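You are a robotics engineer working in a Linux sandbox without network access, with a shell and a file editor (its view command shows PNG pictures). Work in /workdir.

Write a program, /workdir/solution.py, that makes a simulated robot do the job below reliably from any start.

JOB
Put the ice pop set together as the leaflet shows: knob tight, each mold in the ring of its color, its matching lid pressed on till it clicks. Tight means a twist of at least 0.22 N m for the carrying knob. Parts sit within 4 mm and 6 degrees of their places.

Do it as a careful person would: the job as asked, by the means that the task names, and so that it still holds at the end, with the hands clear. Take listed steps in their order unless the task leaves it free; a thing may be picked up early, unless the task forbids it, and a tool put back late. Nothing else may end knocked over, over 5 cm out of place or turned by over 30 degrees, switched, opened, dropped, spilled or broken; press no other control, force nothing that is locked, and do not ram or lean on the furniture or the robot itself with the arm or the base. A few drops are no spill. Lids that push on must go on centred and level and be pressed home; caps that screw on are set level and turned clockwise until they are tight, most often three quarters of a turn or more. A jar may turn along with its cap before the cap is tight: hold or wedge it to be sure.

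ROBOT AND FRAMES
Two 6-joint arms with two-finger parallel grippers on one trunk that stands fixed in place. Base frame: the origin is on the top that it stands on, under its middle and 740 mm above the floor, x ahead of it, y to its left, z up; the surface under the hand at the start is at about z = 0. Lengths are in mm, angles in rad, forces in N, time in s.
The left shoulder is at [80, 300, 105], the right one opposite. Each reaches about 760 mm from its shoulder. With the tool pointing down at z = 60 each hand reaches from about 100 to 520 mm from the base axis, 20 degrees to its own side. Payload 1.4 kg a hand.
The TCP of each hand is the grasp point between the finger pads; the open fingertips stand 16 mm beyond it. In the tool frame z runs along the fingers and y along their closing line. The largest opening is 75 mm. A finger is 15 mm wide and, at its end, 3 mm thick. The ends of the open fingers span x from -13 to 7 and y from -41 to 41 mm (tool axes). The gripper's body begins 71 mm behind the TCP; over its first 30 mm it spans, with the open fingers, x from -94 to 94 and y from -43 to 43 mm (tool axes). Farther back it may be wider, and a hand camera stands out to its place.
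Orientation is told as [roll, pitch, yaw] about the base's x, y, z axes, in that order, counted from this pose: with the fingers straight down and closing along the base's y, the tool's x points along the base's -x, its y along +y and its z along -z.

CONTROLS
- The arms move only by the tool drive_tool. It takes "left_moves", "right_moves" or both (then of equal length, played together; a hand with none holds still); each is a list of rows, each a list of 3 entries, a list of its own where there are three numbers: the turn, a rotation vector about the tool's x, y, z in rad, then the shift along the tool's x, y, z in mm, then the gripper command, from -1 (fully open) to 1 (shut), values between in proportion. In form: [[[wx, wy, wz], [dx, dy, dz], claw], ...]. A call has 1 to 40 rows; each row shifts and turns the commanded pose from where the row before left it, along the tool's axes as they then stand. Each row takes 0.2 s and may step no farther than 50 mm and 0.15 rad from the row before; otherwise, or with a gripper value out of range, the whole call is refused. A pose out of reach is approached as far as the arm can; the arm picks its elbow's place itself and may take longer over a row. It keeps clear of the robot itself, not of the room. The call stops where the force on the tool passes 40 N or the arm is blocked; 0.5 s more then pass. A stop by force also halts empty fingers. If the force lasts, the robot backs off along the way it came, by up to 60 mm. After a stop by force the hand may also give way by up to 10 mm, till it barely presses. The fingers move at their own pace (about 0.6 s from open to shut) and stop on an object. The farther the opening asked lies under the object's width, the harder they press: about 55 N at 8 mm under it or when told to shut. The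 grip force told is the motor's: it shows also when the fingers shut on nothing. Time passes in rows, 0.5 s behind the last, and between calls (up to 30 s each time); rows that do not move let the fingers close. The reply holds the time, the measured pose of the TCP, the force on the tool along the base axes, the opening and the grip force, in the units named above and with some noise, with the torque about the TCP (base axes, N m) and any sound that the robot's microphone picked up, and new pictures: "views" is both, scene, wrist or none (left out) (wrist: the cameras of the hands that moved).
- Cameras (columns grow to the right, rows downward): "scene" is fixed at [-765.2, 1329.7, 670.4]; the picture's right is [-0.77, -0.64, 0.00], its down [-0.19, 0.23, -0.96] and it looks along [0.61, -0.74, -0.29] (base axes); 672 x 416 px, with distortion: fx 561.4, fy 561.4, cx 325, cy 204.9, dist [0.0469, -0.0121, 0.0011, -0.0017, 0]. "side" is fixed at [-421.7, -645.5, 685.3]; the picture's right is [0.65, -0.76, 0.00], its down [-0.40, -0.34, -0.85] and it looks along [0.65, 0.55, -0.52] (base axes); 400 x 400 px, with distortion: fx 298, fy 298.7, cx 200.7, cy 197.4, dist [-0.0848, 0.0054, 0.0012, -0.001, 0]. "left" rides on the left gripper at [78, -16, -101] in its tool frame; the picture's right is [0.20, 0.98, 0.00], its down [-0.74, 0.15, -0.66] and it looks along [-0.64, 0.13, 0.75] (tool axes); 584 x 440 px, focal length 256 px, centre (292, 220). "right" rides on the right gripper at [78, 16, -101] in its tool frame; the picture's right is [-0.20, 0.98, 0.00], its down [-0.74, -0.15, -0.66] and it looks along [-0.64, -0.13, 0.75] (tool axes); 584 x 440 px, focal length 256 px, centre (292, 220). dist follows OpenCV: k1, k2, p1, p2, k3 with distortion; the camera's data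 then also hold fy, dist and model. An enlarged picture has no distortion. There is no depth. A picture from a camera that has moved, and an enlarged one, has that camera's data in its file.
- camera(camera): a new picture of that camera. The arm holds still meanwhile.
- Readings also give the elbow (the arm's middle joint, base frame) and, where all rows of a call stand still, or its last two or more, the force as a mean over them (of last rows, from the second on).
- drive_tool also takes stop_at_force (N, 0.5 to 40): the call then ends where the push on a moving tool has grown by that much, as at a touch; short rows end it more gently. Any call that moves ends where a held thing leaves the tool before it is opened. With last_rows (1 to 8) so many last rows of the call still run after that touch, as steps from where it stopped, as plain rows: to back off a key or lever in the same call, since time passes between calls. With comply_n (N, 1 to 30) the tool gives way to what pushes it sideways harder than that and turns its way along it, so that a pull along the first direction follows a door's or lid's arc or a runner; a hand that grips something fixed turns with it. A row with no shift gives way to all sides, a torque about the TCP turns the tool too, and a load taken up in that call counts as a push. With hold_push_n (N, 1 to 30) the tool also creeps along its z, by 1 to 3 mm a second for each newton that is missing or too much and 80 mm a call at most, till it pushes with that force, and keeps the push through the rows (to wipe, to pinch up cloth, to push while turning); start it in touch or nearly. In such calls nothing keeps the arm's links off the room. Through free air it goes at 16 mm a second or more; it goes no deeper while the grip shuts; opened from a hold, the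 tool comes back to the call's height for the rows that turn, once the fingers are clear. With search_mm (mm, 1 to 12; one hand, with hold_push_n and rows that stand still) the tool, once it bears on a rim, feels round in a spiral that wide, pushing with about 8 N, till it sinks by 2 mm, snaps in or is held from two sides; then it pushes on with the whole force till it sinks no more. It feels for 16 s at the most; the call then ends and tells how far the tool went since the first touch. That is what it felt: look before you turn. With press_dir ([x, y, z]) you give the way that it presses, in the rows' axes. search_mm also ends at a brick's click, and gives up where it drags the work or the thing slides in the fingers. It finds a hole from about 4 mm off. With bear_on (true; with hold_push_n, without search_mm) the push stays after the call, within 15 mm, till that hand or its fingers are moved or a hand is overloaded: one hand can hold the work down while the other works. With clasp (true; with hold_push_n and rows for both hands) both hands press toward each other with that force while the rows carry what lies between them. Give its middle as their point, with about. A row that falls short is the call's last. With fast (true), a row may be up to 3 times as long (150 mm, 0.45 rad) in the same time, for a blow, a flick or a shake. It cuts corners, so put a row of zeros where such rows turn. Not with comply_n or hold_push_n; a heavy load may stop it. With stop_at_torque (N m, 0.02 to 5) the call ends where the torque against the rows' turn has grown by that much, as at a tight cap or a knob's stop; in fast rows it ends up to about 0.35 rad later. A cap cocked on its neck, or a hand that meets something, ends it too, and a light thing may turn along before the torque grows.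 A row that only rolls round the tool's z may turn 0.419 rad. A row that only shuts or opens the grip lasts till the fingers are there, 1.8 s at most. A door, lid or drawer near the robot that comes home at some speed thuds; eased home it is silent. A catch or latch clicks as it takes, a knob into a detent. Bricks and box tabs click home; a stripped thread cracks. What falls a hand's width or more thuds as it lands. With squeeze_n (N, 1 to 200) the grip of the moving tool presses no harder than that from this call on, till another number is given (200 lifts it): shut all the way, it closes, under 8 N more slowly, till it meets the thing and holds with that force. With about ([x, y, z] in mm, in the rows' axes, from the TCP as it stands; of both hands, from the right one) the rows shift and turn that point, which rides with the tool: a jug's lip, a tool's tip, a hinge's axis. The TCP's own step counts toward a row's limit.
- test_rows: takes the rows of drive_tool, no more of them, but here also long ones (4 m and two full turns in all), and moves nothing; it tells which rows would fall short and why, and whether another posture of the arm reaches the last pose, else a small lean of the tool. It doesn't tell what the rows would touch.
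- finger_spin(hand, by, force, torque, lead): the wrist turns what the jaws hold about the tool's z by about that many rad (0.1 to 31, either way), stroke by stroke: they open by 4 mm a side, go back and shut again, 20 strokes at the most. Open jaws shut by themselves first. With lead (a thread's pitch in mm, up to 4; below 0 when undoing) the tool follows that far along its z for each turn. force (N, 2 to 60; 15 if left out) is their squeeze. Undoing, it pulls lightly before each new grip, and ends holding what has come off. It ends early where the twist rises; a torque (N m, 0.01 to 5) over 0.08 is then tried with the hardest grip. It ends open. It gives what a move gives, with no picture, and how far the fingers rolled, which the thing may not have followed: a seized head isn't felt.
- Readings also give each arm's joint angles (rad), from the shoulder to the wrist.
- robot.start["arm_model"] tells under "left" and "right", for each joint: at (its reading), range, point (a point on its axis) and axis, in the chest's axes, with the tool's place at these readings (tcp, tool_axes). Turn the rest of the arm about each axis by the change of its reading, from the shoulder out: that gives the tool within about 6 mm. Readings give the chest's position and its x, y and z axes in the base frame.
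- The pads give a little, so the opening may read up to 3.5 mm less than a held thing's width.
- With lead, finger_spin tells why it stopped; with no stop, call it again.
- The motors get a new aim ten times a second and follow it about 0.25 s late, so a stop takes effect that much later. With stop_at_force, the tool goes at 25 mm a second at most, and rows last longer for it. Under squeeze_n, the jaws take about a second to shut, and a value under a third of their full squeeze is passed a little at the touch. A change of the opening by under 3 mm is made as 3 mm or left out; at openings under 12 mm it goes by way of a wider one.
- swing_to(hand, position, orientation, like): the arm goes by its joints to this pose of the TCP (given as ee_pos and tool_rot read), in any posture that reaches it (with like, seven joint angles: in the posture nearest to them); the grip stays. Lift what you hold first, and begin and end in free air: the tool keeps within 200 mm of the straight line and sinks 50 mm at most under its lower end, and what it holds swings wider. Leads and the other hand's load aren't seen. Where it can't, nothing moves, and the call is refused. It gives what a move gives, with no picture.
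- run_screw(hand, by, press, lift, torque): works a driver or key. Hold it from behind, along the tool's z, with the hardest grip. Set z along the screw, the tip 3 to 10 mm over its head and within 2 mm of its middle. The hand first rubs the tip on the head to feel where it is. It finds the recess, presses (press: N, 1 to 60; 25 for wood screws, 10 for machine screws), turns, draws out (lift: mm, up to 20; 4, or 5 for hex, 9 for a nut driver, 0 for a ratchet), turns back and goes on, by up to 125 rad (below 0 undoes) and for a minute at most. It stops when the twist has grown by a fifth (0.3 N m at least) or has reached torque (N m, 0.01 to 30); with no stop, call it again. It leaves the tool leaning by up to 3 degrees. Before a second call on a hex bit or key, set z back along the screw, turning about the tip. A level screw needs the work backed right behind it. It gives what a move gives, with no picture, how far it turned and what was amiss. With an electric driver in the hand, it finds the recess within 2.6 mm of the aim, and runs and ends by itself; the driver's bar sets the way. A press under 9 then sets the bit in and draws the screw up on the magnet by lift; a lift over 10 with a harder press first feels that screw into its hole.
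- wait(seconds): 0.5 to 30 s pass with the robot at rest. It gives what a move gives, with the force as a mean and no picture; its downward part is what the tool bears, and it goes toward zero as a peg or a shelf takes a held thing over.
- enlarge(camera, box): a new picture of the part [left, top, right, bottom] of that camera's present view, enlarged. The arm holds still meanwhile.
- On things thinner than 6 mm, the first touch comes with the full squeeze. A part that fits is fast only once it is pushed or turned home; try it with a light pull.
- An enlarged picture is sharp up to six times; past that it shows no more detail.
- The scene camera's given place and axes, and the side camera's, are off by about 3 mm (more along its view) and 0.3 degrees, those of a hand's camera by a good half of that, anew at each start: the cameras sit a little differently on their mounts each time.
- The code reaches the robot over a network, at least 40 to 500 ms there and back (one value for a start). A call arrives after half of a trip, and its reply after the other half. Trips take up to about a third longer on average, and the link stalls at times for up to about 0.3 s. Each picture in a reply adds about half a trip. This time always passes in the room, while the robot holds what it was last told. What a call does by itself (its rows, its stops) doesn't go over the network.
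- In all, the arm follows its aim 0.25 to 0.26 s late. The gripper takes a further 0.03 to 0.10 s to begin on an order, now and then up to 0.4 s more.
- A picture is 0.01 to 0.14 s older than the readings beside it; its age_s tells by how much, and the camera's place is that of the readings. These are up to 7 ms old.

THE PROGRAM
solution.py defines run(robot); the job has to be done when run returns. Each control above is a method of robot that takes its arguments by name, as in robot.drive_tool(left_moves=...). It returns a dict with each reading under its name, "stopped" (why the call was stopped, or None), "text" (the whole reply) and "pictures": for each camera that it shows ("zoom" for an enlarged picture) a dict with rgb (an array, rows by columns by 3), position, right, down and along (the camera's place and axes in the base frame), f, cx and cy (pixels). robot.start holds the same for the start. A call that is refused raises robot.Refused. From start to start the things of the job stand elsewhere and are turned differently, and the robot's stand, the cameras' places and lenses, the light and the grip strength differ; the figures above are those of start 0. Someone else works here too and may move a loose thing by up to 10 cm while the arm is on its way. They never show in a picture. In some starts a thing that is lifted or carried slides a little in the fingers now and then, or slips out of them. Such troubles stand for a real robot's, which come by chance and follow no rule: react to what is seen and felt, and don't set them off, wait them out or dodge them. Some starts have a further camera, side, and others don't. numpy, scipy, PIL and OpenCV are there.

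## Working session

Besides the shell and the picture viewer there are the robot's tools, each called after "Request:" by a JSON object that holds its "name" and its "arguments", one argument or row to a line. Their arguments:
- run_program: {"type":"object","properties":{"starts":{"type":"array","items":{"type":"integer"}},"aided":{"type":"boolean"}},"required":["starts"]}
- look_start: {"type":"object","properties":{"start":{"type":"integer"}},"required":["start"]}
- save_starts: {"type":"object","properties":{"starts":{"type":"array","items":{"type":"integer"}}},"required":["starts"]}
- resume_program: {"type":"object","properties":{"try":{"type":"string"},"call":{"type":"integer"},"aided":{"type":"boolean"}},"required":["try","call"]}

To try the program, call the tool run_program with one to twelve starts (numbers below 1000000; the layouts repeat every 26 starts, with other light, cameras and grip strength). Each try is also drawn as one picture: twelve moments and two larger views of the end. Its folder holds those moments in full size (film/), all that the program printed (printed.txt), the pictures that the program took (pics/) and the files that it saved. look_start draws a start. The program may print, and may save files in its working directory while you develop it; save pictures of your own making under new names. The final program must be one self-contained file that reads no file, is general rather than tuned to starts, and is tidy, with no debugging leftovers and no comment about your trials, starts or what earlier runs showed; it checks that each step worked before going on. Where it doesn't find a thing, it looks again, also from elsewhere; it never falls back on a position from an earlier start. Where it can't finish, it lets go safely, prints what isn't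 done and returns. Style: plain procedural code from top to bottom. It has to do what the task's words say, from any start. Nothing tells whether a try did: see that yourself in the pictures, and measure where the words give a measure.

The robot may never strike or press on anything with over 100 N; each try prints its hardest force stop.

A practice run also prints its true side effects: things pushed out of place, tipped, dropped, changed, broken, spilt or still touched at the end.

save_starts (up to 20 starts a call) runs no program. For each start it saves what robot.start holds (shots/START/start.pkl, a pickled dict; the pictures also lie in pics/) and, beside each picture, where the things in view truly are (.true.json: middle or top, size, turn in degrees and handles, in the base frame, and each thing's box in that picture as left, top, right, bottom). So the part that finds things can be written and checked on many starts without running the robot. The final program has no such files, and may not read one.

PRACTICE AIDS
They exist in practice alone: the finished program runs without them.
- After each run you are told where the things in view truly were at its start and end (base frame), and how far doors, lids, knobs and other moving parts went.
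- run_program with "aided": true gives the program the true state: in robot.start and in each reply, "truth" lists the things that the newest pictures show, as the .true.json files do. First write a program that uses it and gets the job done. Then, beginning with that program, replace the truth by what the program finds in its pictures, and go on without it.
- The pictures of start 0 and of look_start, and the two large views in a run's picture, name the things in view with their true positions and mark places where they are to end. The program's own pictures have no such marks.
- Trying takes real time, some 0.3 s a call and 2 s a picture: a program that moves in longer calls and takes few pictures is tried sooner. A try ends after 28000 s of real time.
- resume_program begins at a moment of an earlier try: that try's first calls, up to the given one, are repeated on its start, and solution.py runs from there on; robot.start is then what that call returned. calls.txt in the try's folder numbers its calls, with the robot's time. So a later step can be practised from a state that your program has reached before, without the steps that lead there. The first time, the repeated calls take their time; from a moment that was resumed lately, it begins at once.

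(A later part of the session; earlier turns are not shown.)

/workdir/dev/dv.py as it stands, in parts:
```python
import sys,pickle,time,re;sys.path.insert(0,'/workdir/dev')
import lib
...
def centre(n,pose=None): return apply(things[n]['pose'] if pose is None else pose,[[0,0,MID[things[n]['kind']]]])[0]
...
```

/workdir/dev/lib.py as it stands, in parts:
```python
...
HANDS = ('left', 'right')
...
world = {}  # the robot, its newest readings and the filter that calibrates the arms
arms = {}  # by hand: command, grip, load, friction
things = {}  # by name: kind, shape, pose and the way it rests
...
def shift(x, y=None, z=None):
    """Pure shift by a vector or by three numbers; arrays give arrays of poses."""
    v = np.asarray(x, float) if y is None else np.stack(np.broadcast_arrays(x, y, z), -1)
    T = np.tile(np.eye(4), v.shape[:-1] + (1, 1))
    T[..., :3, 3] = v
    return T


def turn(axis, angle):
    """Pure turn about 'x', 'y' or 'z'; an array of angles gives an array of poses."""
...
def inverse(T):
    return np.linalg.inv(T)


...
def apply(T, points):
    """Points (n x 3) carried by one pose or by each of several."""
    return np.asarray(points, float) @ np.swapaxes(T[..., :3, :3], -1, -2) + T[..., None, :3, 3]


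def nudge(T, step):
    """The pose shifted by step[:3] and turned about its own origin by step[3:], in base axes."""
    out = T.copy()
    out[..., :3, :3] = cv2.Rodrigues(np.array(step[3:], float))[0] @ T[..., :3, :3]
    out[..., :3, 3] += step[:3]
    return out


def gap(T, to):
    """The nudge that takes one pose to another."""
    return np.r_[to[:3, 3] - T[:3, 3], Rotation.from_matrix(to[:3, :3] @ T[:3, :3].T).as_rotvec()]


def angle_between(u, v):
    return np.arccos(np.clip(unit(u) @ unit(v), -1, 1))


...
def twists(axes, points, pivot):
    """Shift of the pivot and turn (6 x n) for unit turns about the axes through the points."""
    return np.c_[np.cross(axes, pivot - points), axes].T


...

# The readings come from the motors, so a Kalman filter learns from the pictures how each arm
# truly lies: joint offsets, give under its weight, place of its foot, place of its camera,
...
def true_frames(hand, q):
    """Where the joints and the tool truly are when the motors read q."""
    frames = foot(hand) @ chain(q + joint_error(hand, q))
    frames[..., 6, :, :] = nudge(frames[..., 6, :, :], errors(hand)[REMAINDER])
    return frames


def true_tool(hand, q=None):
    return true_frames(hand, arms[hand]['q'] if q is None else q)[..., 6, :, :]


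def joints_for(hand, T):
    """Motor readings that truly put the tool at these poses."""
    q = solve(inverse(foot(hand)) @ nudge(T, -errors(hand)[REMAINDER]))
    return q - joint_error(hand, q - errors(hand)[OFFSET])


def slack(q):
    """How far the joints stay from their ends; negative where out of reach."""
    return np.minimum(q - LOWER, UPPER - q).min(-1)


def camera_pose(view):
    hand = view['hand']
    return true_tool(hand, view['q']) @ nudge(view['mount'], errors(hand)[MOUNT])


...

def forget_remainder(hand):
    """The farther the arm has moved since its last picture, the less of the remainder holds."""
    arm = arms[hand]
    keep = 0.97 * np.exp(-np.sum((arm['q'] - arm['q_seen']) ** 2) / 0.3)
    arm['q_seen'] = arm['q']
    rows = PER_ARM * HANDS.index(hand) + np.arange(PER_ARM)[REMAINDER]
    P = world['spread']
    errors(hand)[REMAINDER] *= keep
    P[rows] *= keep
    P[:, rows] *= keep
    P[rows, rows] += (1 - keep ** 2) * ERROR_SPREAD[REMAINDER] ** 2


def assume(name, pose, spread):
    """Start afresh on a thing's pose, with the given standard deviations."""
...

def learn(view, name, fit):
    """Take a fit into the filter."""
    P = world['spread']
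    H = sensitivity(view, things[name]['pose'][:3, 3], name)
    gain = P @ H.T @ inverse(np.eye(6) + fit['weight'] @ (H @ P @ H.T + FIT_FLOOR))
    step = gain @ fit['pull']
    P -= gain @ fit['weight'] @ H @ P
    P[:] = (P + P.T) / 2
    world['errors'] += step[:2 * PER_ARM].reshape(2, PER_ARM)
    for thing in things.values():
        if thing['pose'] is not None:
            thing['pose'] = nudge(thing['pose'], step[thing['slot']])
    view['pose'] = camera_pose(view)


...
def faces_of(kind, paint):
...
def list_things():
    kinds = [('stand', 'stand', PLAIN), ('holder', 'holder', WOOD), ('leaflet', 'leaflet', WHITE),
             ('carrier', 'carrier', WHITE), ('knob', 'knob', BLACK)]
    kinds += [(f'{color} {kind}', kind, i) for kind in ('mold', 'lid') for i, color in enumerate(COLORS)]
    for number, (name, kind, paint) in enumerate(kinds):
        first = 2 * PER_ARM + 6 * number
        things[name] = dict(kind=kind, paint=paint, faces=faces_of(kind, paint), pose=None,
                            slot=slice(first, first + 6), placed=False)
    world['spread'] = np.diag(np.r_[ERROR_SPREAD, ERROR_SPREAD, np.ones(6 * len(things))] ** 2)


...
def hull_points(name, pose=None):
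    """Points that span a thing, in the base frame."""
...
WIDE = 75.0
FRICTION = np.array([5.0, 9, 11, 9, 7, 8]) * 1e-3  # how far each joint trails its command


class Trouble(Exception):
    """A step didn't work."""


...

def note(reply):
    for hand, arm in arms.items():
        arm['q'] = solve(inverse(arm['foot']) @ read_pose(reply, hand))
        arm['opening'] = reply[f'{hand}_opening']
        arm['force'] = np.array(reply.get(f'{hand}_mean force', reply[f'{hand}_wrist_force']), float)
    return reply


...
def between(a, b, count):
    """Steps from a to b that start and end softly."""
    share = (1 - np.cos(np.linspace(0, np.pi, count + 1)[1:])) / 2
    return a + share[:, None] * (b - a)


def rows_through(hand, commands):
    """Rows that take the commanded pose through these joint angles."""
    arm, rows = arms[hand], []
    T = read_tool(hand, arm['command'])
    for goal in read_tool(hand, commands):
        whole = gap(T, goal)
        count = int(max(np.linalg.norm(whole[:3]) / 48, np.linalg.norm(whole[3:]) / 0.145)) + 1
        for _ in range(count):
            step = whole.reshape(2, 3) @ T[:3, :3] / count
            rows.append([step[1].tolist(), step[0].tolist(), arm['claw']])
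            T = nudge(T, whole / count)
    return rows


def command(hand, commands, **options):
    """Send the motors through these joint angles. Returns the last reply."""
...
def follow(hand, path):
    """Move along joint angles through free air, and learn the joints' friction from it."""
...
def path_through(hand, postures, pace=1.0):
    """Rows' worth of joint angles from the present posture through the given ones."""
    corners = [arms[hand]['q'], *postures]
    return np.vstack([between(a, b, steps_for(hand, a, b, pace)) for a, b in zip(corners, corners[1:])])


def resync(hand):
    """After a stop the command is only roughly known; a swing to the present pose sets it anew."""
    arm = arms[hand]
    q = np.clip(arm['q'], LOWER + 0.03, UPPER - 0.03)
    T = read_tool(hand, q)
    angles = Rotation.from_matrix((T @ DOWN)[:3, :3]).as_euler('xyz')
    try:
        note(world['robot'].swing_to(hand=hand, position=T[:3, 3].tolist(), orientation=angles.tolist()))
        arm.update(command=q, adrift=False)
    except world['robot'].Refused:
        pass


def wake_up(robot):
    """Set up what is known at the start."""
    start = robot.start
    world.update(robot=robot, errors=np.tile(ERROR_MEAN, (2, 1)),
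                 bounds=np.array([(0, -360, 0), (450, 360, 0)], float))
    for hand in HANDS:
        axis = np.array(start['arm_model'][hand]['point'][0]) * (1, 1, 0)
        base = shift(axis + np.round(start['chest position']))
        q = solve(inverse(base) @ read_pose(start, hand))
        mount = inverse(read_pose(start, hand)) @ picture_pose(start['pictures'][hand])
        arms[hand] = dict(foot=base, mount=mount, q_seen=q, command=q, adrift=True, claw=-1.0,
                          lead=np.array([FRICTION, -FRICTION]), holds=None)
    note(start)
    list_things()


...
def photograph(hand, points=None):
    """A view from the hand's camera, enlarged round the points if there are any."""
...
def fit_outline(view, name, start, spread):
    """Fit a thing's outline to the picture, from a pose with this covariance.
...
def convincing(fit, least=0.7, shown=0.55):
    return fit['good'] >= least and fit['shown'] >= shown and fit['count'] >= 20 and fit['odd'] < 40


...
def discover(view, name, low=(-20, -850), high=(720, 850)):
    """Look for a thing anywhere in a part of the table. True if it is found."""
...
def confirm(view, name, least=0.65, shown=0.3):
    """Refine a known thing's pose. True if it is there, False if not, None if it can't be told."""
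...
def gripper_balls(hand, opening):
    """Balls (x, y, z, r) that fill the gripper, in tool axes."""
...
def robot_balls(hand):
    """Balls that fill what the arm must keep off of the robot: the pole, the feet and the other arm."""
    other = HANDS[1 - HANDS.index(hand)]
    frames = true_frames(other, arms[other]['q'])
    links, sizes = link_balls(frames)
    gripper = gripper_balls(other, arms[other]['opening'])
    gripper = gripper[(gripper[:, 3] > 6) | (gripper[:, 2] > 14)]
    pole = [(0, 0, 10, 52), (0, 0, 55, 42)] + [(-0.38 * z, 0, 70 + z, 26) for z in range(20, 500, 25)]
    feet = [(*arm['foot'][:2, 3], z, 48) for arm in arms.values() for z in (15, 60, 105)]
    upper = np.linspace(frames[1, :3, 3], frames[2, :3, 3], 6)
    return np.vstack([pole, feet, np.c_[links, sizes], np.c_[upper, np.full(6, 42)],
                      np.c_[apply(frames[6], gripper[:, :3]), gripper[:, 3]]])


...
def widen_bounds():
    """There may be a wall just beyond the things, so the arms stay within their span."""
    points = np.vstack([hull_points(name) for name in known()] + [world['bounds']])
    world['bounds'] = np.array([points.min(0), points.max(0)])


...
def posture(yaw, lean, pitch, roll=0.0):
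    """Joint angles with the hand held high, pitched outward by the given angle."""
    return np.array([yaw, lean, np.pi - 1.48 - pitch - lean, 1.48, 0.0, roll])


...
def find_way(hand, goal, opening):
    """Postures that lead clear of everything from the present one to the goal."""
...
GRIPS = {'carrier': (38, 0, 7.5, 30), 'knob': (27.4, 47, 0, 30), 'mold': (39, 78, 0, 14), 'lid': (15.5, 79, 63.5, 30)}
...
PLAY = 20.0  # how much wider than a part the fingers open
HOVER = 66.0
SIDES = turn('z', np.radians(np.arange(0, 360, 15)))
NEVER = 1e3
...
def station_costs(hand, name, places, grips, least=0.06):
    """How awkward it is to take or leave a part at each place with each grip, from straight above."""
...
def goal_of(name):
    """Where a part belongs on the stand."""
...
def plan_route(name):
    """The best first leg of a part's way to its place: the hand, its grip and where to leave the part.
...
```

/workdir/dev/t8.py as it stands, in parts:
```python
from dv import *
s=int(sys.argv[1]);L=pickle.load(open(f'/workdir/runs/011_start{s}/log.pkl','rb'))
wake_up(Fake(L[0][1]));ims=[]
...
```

```bash
cd /workdir && python - <<'EOF'
s=open('src/p3_motion.py').read()
s=s.replace("rows.append([step[1].tolist(), step[0].tolist(), arm['claw']])","rows.append([step[1].round(6).tolist(), step[0].round(4).tolist(), arm['claw']])")
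s=s.replace('''def resync(hand):''','''def line_to(hand, T, speed):
    """Joint angles, row by row, that take the tool straight to a true pose at about this speed."""
    here = true_tool(hand)
    whole = gap(here, T)
    count = int(max(np.linalg.norm(whole[:3]), 150 * np.linalg.norm(whole[3:])) / (0.2 * speed)) + 2
    path = joints_for(hand, np.array([nudge(here, step) for step in between(0, whole, count)]))
    if slack(path).min() < -0.01:
        raise Trouble(f'a pose is out of reach of the {hand} arm')
    return path


def slide(hand, T, speed=60):
    follow(hand, line_to(hand, T, speed))


def settle(hand, T, within=1.0, tries=4, point=(0, 0, 0)):
    """Correct the tool's pose till a point that it carries is this near to where it should be."""
    for tried in range(tries + 1):
        here = true_tool(hand)
        miss = (apply(T, [point]) - apply(here, [point]))[0] * (1, 1, 0.5)
        if tried == tries or (np.linalg.norm(miss) < within and np.linalg.norm(gap(here, T)[3:]) < 0.02):
            return np.linalg.norm(miss)
        slide(hand, T, 15)


def set_grip(hand, opening, **options):
    """Open or shut the fingers while the arm holds still."""
    arms[hand]['claw'] = float(np.clip(1 - 2 * opening / WIDE, -1, 1))
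    return command(hand, [arms[hand]['command']], **options)


def resync(hand):''')
s=s.replace('''        arm['opening'] = reply''','''        carry_along(hand)
        arm['opening'] = reply''')
s=s.replace('''def note(reply):''','''def carry_along(hand):
    name = arms[hand]['holds']
    if name:
        things[name]['pose'] = true_tool(hand) @ things[name]['held']


def note(reply):''')
s=s.replace("holds=None)","holds=None, stays=PARKED)")
s=s.replace('''class Trouble''','''PARKED = np.array([0, -0.55, 1.6, 1.48, 0, 0])


class Trouble''').replace("trails its command\n\n\nPARKED","trails its command\nPARKED")
open('src/p3_motion.py','w').write(s)
s=open('src/p5_planning.py').read()
s=s.replace("frames = true_frames(other, arms[other]['q'])","frames = true_frames(other, arms[other]['stays'])")
s=s.replace("gripper = gripper_balls(other, arms[other]['opening'])","gripper = gripper_balls(other, 40)")
open('src/p5_planning.py','w').write(s)
s=open('src/p4_vision.py').read()
s=s.replace("    forget_remainder(hand)\n","    forget_remainder(hand)\n    carry_along(hand)\n")
open('src/p4_vision.py','w').write(s)
s=open('src/p1_geometry.py').read()
s=s.replace('''def forget_remainder(hand):
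    """The farther the arm has moved since its last picture, the less of the remainder holds."""
    arm = arms[hand]
    keep = 0.97 * np.exp(-np.sum((arm['q'] - arm['q_seen']) ** 2) / 0.3)
    arm['q_seen'] = arm['q']
''','''def forget_remainder(hand, q):
    """The farther the arm has moved since its last picture, the less of the remainder holds."""
    keep = 0.97 * np.exp(-np.sum((q - arms[hand]['q_seen']) ** 2) / 0.3)
    arms[hand]['q_seen'] = q
''')
s=s.replace('''def learn(view''','''def loosen(name, sideways, twist):
    """Allow that a thing has slid and turned on its support by about this much."""
    slot = things[name]['slot']
    world['spread'][slot, slot] += np.diag([sideways, sideways, 0, 0, 0, twist]) ** 2


def learn(view''')
open('src/p1_geometry.py','w').write(s)
s=open('src/p4_vision.py').read()
s=s.replace("    forget_remainder(hand)\n","    forget_remainder(hand, arm['q'])\n")
open('src/p4_vision.py','w').write(s)
EOF
cat > src/p6_handling.py <<'EOF'
# ---------------------------------------------------------------- looking round

# Postures (yaw, lean, pitch, roll) of the left arm for looking; the right arm's are their mirror images.
FIRST_LOOKS = [(0, -0.25, 0.13, 1.3), (0, 0.05, 0.38, 0.6), (0, -0.25, 0.13, 0), (-0.45, 0.05, 0.38, 0),
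               (-0.75, -0.25, 0.13, 0), (-1.35, -0.25, 0.13, 0)]


def look_posture(hand, yaw, lean, pitch, roll):
    side = 1 if hand == 'left' else -1
    return posture(side * yaw, lean, pitch, side * roll)


def travel(hand, goal, opening=WIDE):
    """Go through the air to a posture, with the other arm out of the way; an empty hand opens as told."""
    arm, other = arms[hand], HANDS[1 - HANDS.index(hand)]
    if np.abs(arms[other]['q'] - arms[other]['stays']).max() > 0.1 and goal is not PARKED:
        travel(other, PARKED, 0)
    if arm['adrift']:
        resync(hand)
    way = find_way(hand, goal, arm['opening'] if arm['holds'] else max(opening, arm['opening']))
    if not arm['holds']:
        arm['claw'] = 1 - 2 * opening / WIDE
    follow(hand, path_through(hand, way))


def study(view, names):
    """Check the named things in a view and look for those not known yet."""
    forget_remainder(view['hand'], view['q'])
    view['pose'] = camera_pose(view)
    for name in [name for name in names if things[name]['pose'] is not None]:
        there = confirm(view, name)
        things[name]['votes'] += {True: 1, False: -1, None: 0}[there]
        if things[name]['votes'] <= 0:
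            things[name]['pose'] = None
    for name in [name for name in names if things[name]['pose'] is None]:
        things[name]['votes'] = int(discover(view, name))


def survey():
    """Raise the arms and look the table over; both arms keep within their own width of its middle."""
    for hand, arm in arms.items():
        slide(hand, shift(0, 0, 20) @ true_tool(hand))
        follow(hand, path_through(hand, [posture(arm['q'][0], 0.05, 0.5), PARKED]))
        resync(hand)
    views = []
    for hand, arm in arms.items():
        arm['claw'] = 1.0
        for look in FIRST_LOOKS:
            follow(hand, path_through(hand, [look_posture(hand, *look)]))
            views.append(photograph(hand))
        follow(hand, path_through(hand, [PARKED]))
    for view in views:
        study(view, ['stand', 'holder'])
    for view in views:
        study(view, list(things))
    doubtful = [name for name, thing in things.items() if thing['votes'] < 3]
    for view in views:
        study(view, doubtful)
    widen_bounds()


# ---------------------------------------------------------------- taking and leaving parts

def measure_held(hand, view):
    """See how a part lies in the fingers. True if it is seen there."""
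    name, tool = arms[hand]['holds'], true_tool(hand)
    thing, axes = things[name], tool[:3, :3]
    for slid, swung in ((0, 0), (-9, 0), (9, 0), (0, 0.25), (0, -0.25), (-18, 0), (0, 0.5), (0, -0.5)):
        start = tool @ turn('y', swung) @ thing['held'] @ shift(0, 0, slid)
        play = np.c_[np.r_[axes, np.zeros((3, 3))], twists(axes.T, tool[:3, 3], start[:3, 3])]
        play = play * (4, 2, 4, 0.04, 0.12, 0.04)
        fit = fit_outline(view, name, start, play @ play.T)
        if convincing(fit, 0.7, 0.2):
            thing['held'] = inverse(tool) @ fit['pose']
            carry_along(hand)
            return True
    return False


def pick_up(hand, name, grip):
    """Take a part from straight above and lift it. True if it is then in the fingers."""
    thing, arm = things[name], arms[hand]
    width, _, _, squeeze = GRIPS[thing['kind']]
    travel(hand, joints_for(hand, shift(0, 0, HOVER) @ thing['pose'] @ grip))
    loosen(name, 2, 0.04)
    if not confirm(photograph(hand), name):
        return False
    target = thing['pose'] @ grip
    arm['claw'] = 1 - 2 * (width + PLAY) / WIDE
    slide(hand, shift(0, 0, HOVER - 5) @ target, 15)
    slide(hand, shift(0, 0, 3) @ target, 50)
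    settle(hand, target, 1.5, 3)
    set_grip(hand, 0, squeeze_n=squeeze)
    held = inverse(true_tool(hand)) @ thing['pose']
    held[1, 3] -= apply(held, [inverse(inverse(grip))[:3, 3] * (0, 0, 1)])[0, 1]
    assume(name, thing['pose'], np.zeros(6))
    arm['holds'], thing['held'] = name, held
    slide(hand, shift(0, 0, HOVER) @ target, 70)
    return measure_held(hand, photograph(hand, hull_points(name)))


def best_turn(hand, name, place, turns):
    """The place, turned about its own axis so that the part in the hand gets there most easily."""
    places = place @ turns
    costs = station_costs(hand, name, places, inverse(things[name]['held'])[None], 0.02)[:, 0]
    if costs.min() >= NEVER:
        raise Trouble(f'the {name} lies so in the fingers that it can\'t be put in its place')
    return turns[costs.argmin()]


def let_go(hand, rise=HOVER):
    """Open the fingers a little and go straight up."""
    arm = arms[hand]
    name, arm['holds'] = arm['holds'], None
    assume(name, things[name]['pose'], np.array([2, 2, 1, 0.02, 0.02, 0.05]))
    set_grip(hand, GRIPS[things[name]['kind']][0] + PLAY)
    slide(hand, shift(0, 0, rise) @ true_tool(hand), 70)


EOF
sed -i "s/slot=slice(first, first + 6), placed=False)/slot=slice(first, first + 6), placed=False, votes=0)/" src/p2_shapes.py
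cat > dev/harness.py <<'EOF'
"""development only: logs, checkpoints"""
import sys,pickle,time,os;sys.path.insert(0,'/workdir/dev')
import lib
from dv import *
LOG=[];VIEWS=[]
class Spy:
    def __init__(s,robot,n=0): s.r=robot;s.start=robot.start;s.Refused=robot.Refused;s.n=n;s.clock=0;s.last=None
    def __getattr__(s,k):
        f=getattr(s.r,k)
        def call(**a):
            s.n+=1;r=f(**a);s.clock=r.get('clock',s.clock)
            if 'clock' in r: s.last=r
            LOG.append((s.n,k,a,{x:v for x,v in r.items() if x!='pictures'},{h:dict(command=arms[h]['command'],lead=arms[h]['lead'].copy()) for h in arms}))
            ex=[l for l in r.get('text','').split('\n') if l and not re.match(r'(left|right)[_ ]|clock|chest|picture',l)]
            if r.get('stopped') or (ex and k not in('camera','enlarge')): print('   #',s.n,k,r.get('stopped'),ex)
            return r
        return call
def state(): return pickle.dumps(({k:v for k,v in world.items() if k!='robot'},arms,things))
def checkpoint(tag):
    r=world['robot'];st={k:v for k,v in r.start.items()}
    pickle.dump((r.n,state(),st),open(f'ck_{tag}.pkl','wb'));print('== checkpoint',tag,'call',r.n,'clock',r.clock)
def load(st):
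    w,a,t=pickle.loads(st);world.update(w);arms.clear();arms.update(a);things.clear();things.update(t)
    for th in things.values(): th['faces']=faces_of(th['kind'],th['paint'])
def restore(robot,f):
    n,st,start=pickle.load(open('/workdir/runs/'+f,'rb'));load(st);spy=Spy(robot,n);spy.start=start;world['robot']=spy;return spy
_view_of=lib.view_of
def view_of_(hand,p):
    v=_view_of(hand,p);VIEWS.append((getattr(world['robot'],'n',0),hand,p,state()));return v
lib.view_of=view_of_
def dump(): pickle.dump((LOG,VIEWS),open('log.pkl','wb'))
def replay(run,n):
    "state and view of picture call n"
    L,V=pickle.load(open(f'/workdir/runs/{run}/log.pkl','rb'))
    for k,h,p,st in V:
        if k==n: load(st);return _view_of(h,p)
def rel(name,goal): d=gap(goal,things[name]['pose']);return f'{d[:3]} tilt {np.degrees(angle_between(goal[:3,2],things[name]["pose"][:3,2])):.1f}'
EOF
python dev/build.py && cat > solution.py <<'EOF'
import sys; sys.path.insert(0,'/workdir/dev')
from harness import *
def run(robot):
  try:
    robot=Spy(robot);wake_up(robot);survey()
    for n in things: print(n,things[n]['votes'],things[n]['pose'] is not None and centre(n))
    checkpoint('survey')
    name='carrier';h,G,via,c=plan_route(name);print(h,G,c)
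    print(pick_up(h,name,G),arms[h]['opening'],things[name]['held']@G)
    checkpoint('picked')
    tn=best_turn(h,name,goal_of(name),SIDES[::4])
    tool=lambda up:shift(0,0,up)@goal_of(name)@tn@inverse(things[name]['held'])
    travel(h,joints_for(h,tool(50)))
    for k in range(2):
        v=photograph(h,np.vstack([hull_points('stand'),hull_points(name)]));print(confirm(v,'stand'),measure_held(h,v),things[name]['held']@G)
        for j in range(5):
            print(' miss',gap(true_tool(h),tool(50))*[1,1,1,57,57,57],(arms[h]['command']-arms[h]['q'])*1e3,(joints_for(h,tool(50))-arms[h]['q'])*1e3);slide(h,tool(50),15)
    checkpoint('hover')
    for up in (24,20,14,8,2,-3,-8,-13):
        slide(h,tool(up),25);print(up,rel(name,goal_of(name)),arms[h]['force'])
        if up in(20,-13): v=photograph(h,hull_points(name));print(measure_held(h,v),rel(name,goal_of(name)))
    checkpoint('down')
  finally: dump()
EOF
```

```text
(no output)
```

Request:
{"name": "run_program", "arguments": {
  "starts": [12]
}}

```text
start 12: the program ran to its end; ended at 96 s after 63 calls; force stops 0; side effects: pop wheel is still touched; picture: runs/012_start12/film.png
truly, at the start (base frame, mm): ice pop stand middle [347.0, -70.0, 45.0], turned -90.0 degrees; mold carrier middle [256.0, -299.0, 9.0], turned -21.0 degrees; red ice pop mold middle [438.0, 368.0, 48.0], turned 104.0 degrees; orange ice pop mold middle [566.0, -474.0, 48.0], turned 147.0 degrees; yellow ice pop mold middle [483.0, 206.0, 48.0], turned -89.0 degrees; green ice pop mold middle [437.0, -494.0, 48.0], turned -147.0 degrees; blue ice pop mold middle [158.0, 28.0, 48.0], turned 32.0 degrees; purple ice pop mold middle [326.0, -473.0, 48.0], turned -98.0 degrees; carrying knob middle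 [159.0, -489.0, 16.0], turned -46.0 degrees; red ice pop lid middle [397.0, 234.0, 18.0], turned 79.0 degrees; orange ice pop lid middle [149.0, 139.0, 18.0], turned 131.0 degrees; yellow ice pop lid middle [160.0, -94.0, 18.0], turned 104.0 degrees; green ice pop lid middle [257.0, 378.0, 18.0], turned 76.0 degrees; blue ice pop lid middle [61.0, 121.0, 18.0], turned -103.0 degrees; purple ice pop lid middle [433.0, 76.0, 18.0], turned -42.0 degrees; lid holder middle [287.0, 175.0, 29.0], turned -90.0 degrees
truly, at the end (base frame, mm): ice pop stand middle [347.0, -70.0, 45.0], turned -90.0 degrees; mold carrier middle [347.0, -70.0, 64.0], turned 30.0 degrees; red ice pop mold middle [438.0, 368.0, 48.0], turned 104.0 degrees; orange ice pop mold middle [566.0, -474.0, 48.0], turned 147.0 degrees; yellow ice pop mold middle [483.0, 206.0, 48.0], turned -89.0 degrees; green ice pop mold middle [437.0, -494.0, 48.0], turned -147.0 degrees; blue ice pop mold middle [158.0, 28.0, 48.0], turned 32.0 degrees; purple ice pop mold middle [326.0, -473.0, 48.0], turned -98.0 degrees; carrying knob middle [159.0, -489.0, 16.0], turned -46.0 degrees; red ice pop lid middle [397.0, 234.0, 18.0], turned 79.0 degrees; orange ice pop lid middle [149.0, 139.0, 18.0], turned 131.0 degrees; yellow ice pop lid middle [160.0, -94.0, 18.0], turned 104.0 degrees; green ice pop lid middle [257.0, 378.0, 18.0], turned 76.0 degrees; blue ice pop lid middle [61.0, 121.0, 18.0], turned -103.0 degrees; purple ice pop lid middle [433.0, 76.0, 18.0], turned -42.0 degrees; lid holder middle [287.0, 175.0, 29.0], turned -90.0 degrees
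 lid 4 [149.69 139.52  18.05]
yellow lid 3 [160.17 -94.64  17.93]
green lid 4 [259.35 378.24  17.74]
blue lid 4 [ 61.87 121.41  18.19]
purple lid 5 [435.02  75.    17.78]
== checkpoint survey call 32 clock 50.9
right [[-0.48  0.87  0.13 -1.97]
 [ 0.84  0.5  -0.22  3.41]
 [-0.26  0.   -0.97 24.77]
 [ 0.    0.    0.    1.  ]] 0.3749406322356307
False 38.7 [[ 1.   -0.01 -0.   -1.37]
 [ 0.01  1.    0.    0.03]
 [ 0.   -0.    1.   -0.97]
 [ 0.    0.    0.    1.  ]]
== checkpoint picked call 40 clock 70.0
True True [[ 1.   -0.   -0.   -1.31]
 [ 0.    1.    0.   -0.04]
 [ 0.   -0.    1.   -1.56]
 [ 0.    0.    0.    1.  ]]
 miss [ 0.52  1.75  0.03  0.07  0.16 -0.39] [-3.43 13.84  2.75 -8.92  6.03  1.22] [  1.65   7.49 -10.01   4.38   0.44  -8.82]
 miss [ 2.27 -0.31  1.39  0.23 -0.49 -0.22] [  4.07   8.46 -11.46   2.72   3.81  -4.43] [-3.5  -2.4  -1.76 -5.11 -2.23  0.17]
 miss [-1.19  0.6   0.81  0.01  0.11  0.26] [ -2.67  -5.76 -12.81  -5.32  -0.93  -2.87] [ 2.66 -0.87 -2.23  4.4   1.83  1.56]
 miss [ 1.   -0.62 -0.76  0.03 -0.02 -0.26] [ 4.48 -4.93 -8.59  1.93  5.03  4.24] [-3.09  0.83  1.99 -3.34 -0.23 -1.52]
 miss [-0.1   0.31 -0.15 -0.12 -0.1   0.15] [-1.88 -4.63  6.01 -8.08  2.49 -3.33] [ 2.12  0.31  0.18 -0.56 -2.54  1.19]
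True True [[ 1.   -0.   -0.   -1.26]
 [ 0.    1.    0.   -0.02]
 [ 0.   -0.    1.   -1.75]
 [ 0.    0.    0.    1.  ]]
 miss [-0.33 -0.33 -0.1  -0.01  0.18 -0.29] [ 4.29 -4.9   7.15 -6.66 -2.27  1.41] [-1.03  0.67 -0.69  2.82  0.79 -4.43]
 miss [ 1.37  1.34  2.6   0.31 -0.28 -0.08] [-3.   -3.75 -4.22  6.74 -1.4  -6.2 ] [ -0.06   1.15 -11.37   3.14   0.88  -1.68]
 miss [ 0.18  0.82  0.9   0.3  -0.27  0.15] [-2.1   5.53 -7.31 -0.04  0.17 -4.08] [ 0.9  -4.14  2.28 -5.21  1.57  1.28]
 miss [-0.01  0.63  0.7   0.12 -0.18  0.12] [-0.62 -7.43  6.04 -9.71  5.17  6.37] [ 1.48 -2.1   0.21 -1.91 -0.09  0.61]
 miss [ 0.68 -0.68  2.7   0.13 -0.18 -0.11] [ 2.95 -9.13 -0.84 -2.93  5.08  7.01] [-2.55 -2.75 -6.88  5.83 -0.08  0.64]
== checkpoint hover call 53 clock 85.7
24 [-0.13  0.36 24.  ] tilt 0.1 [ 0.5  1.3 -0.3]
20 [-1.34 -0.32 16.87] tilt 0.3 [ 0.4  0.3 -0.8]
True [-1.26 -0.39 16.74] tilt 0.3
14 [ 0.77 -0.75 14.79] tilt 0.1 [0.1 1.1 0.4]
8 [-0.07 -0.13  8.  ] tilt 0.1 [ 2.1  1.8 -0.4]
2 [-0.62  0.46  2.42] tilt 0.1 [ 1.2 -0.2  1.1]
-3 [ 0.5  -0.78  0.73] tilt 0.1 [-0.9  1.3  4.4]
-8 [-0.39  0.46  0.53] tilt 0.2 [-0.5 -0.9  8.3]
-13 [ 0.24 -0.25  0.  ] tilt 0.6 [-2.  -1.2 12.5]
True [ 0.32 -0.34  0.19] tilt 0.1
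== checkpoint down call 63 clock 96.1
```

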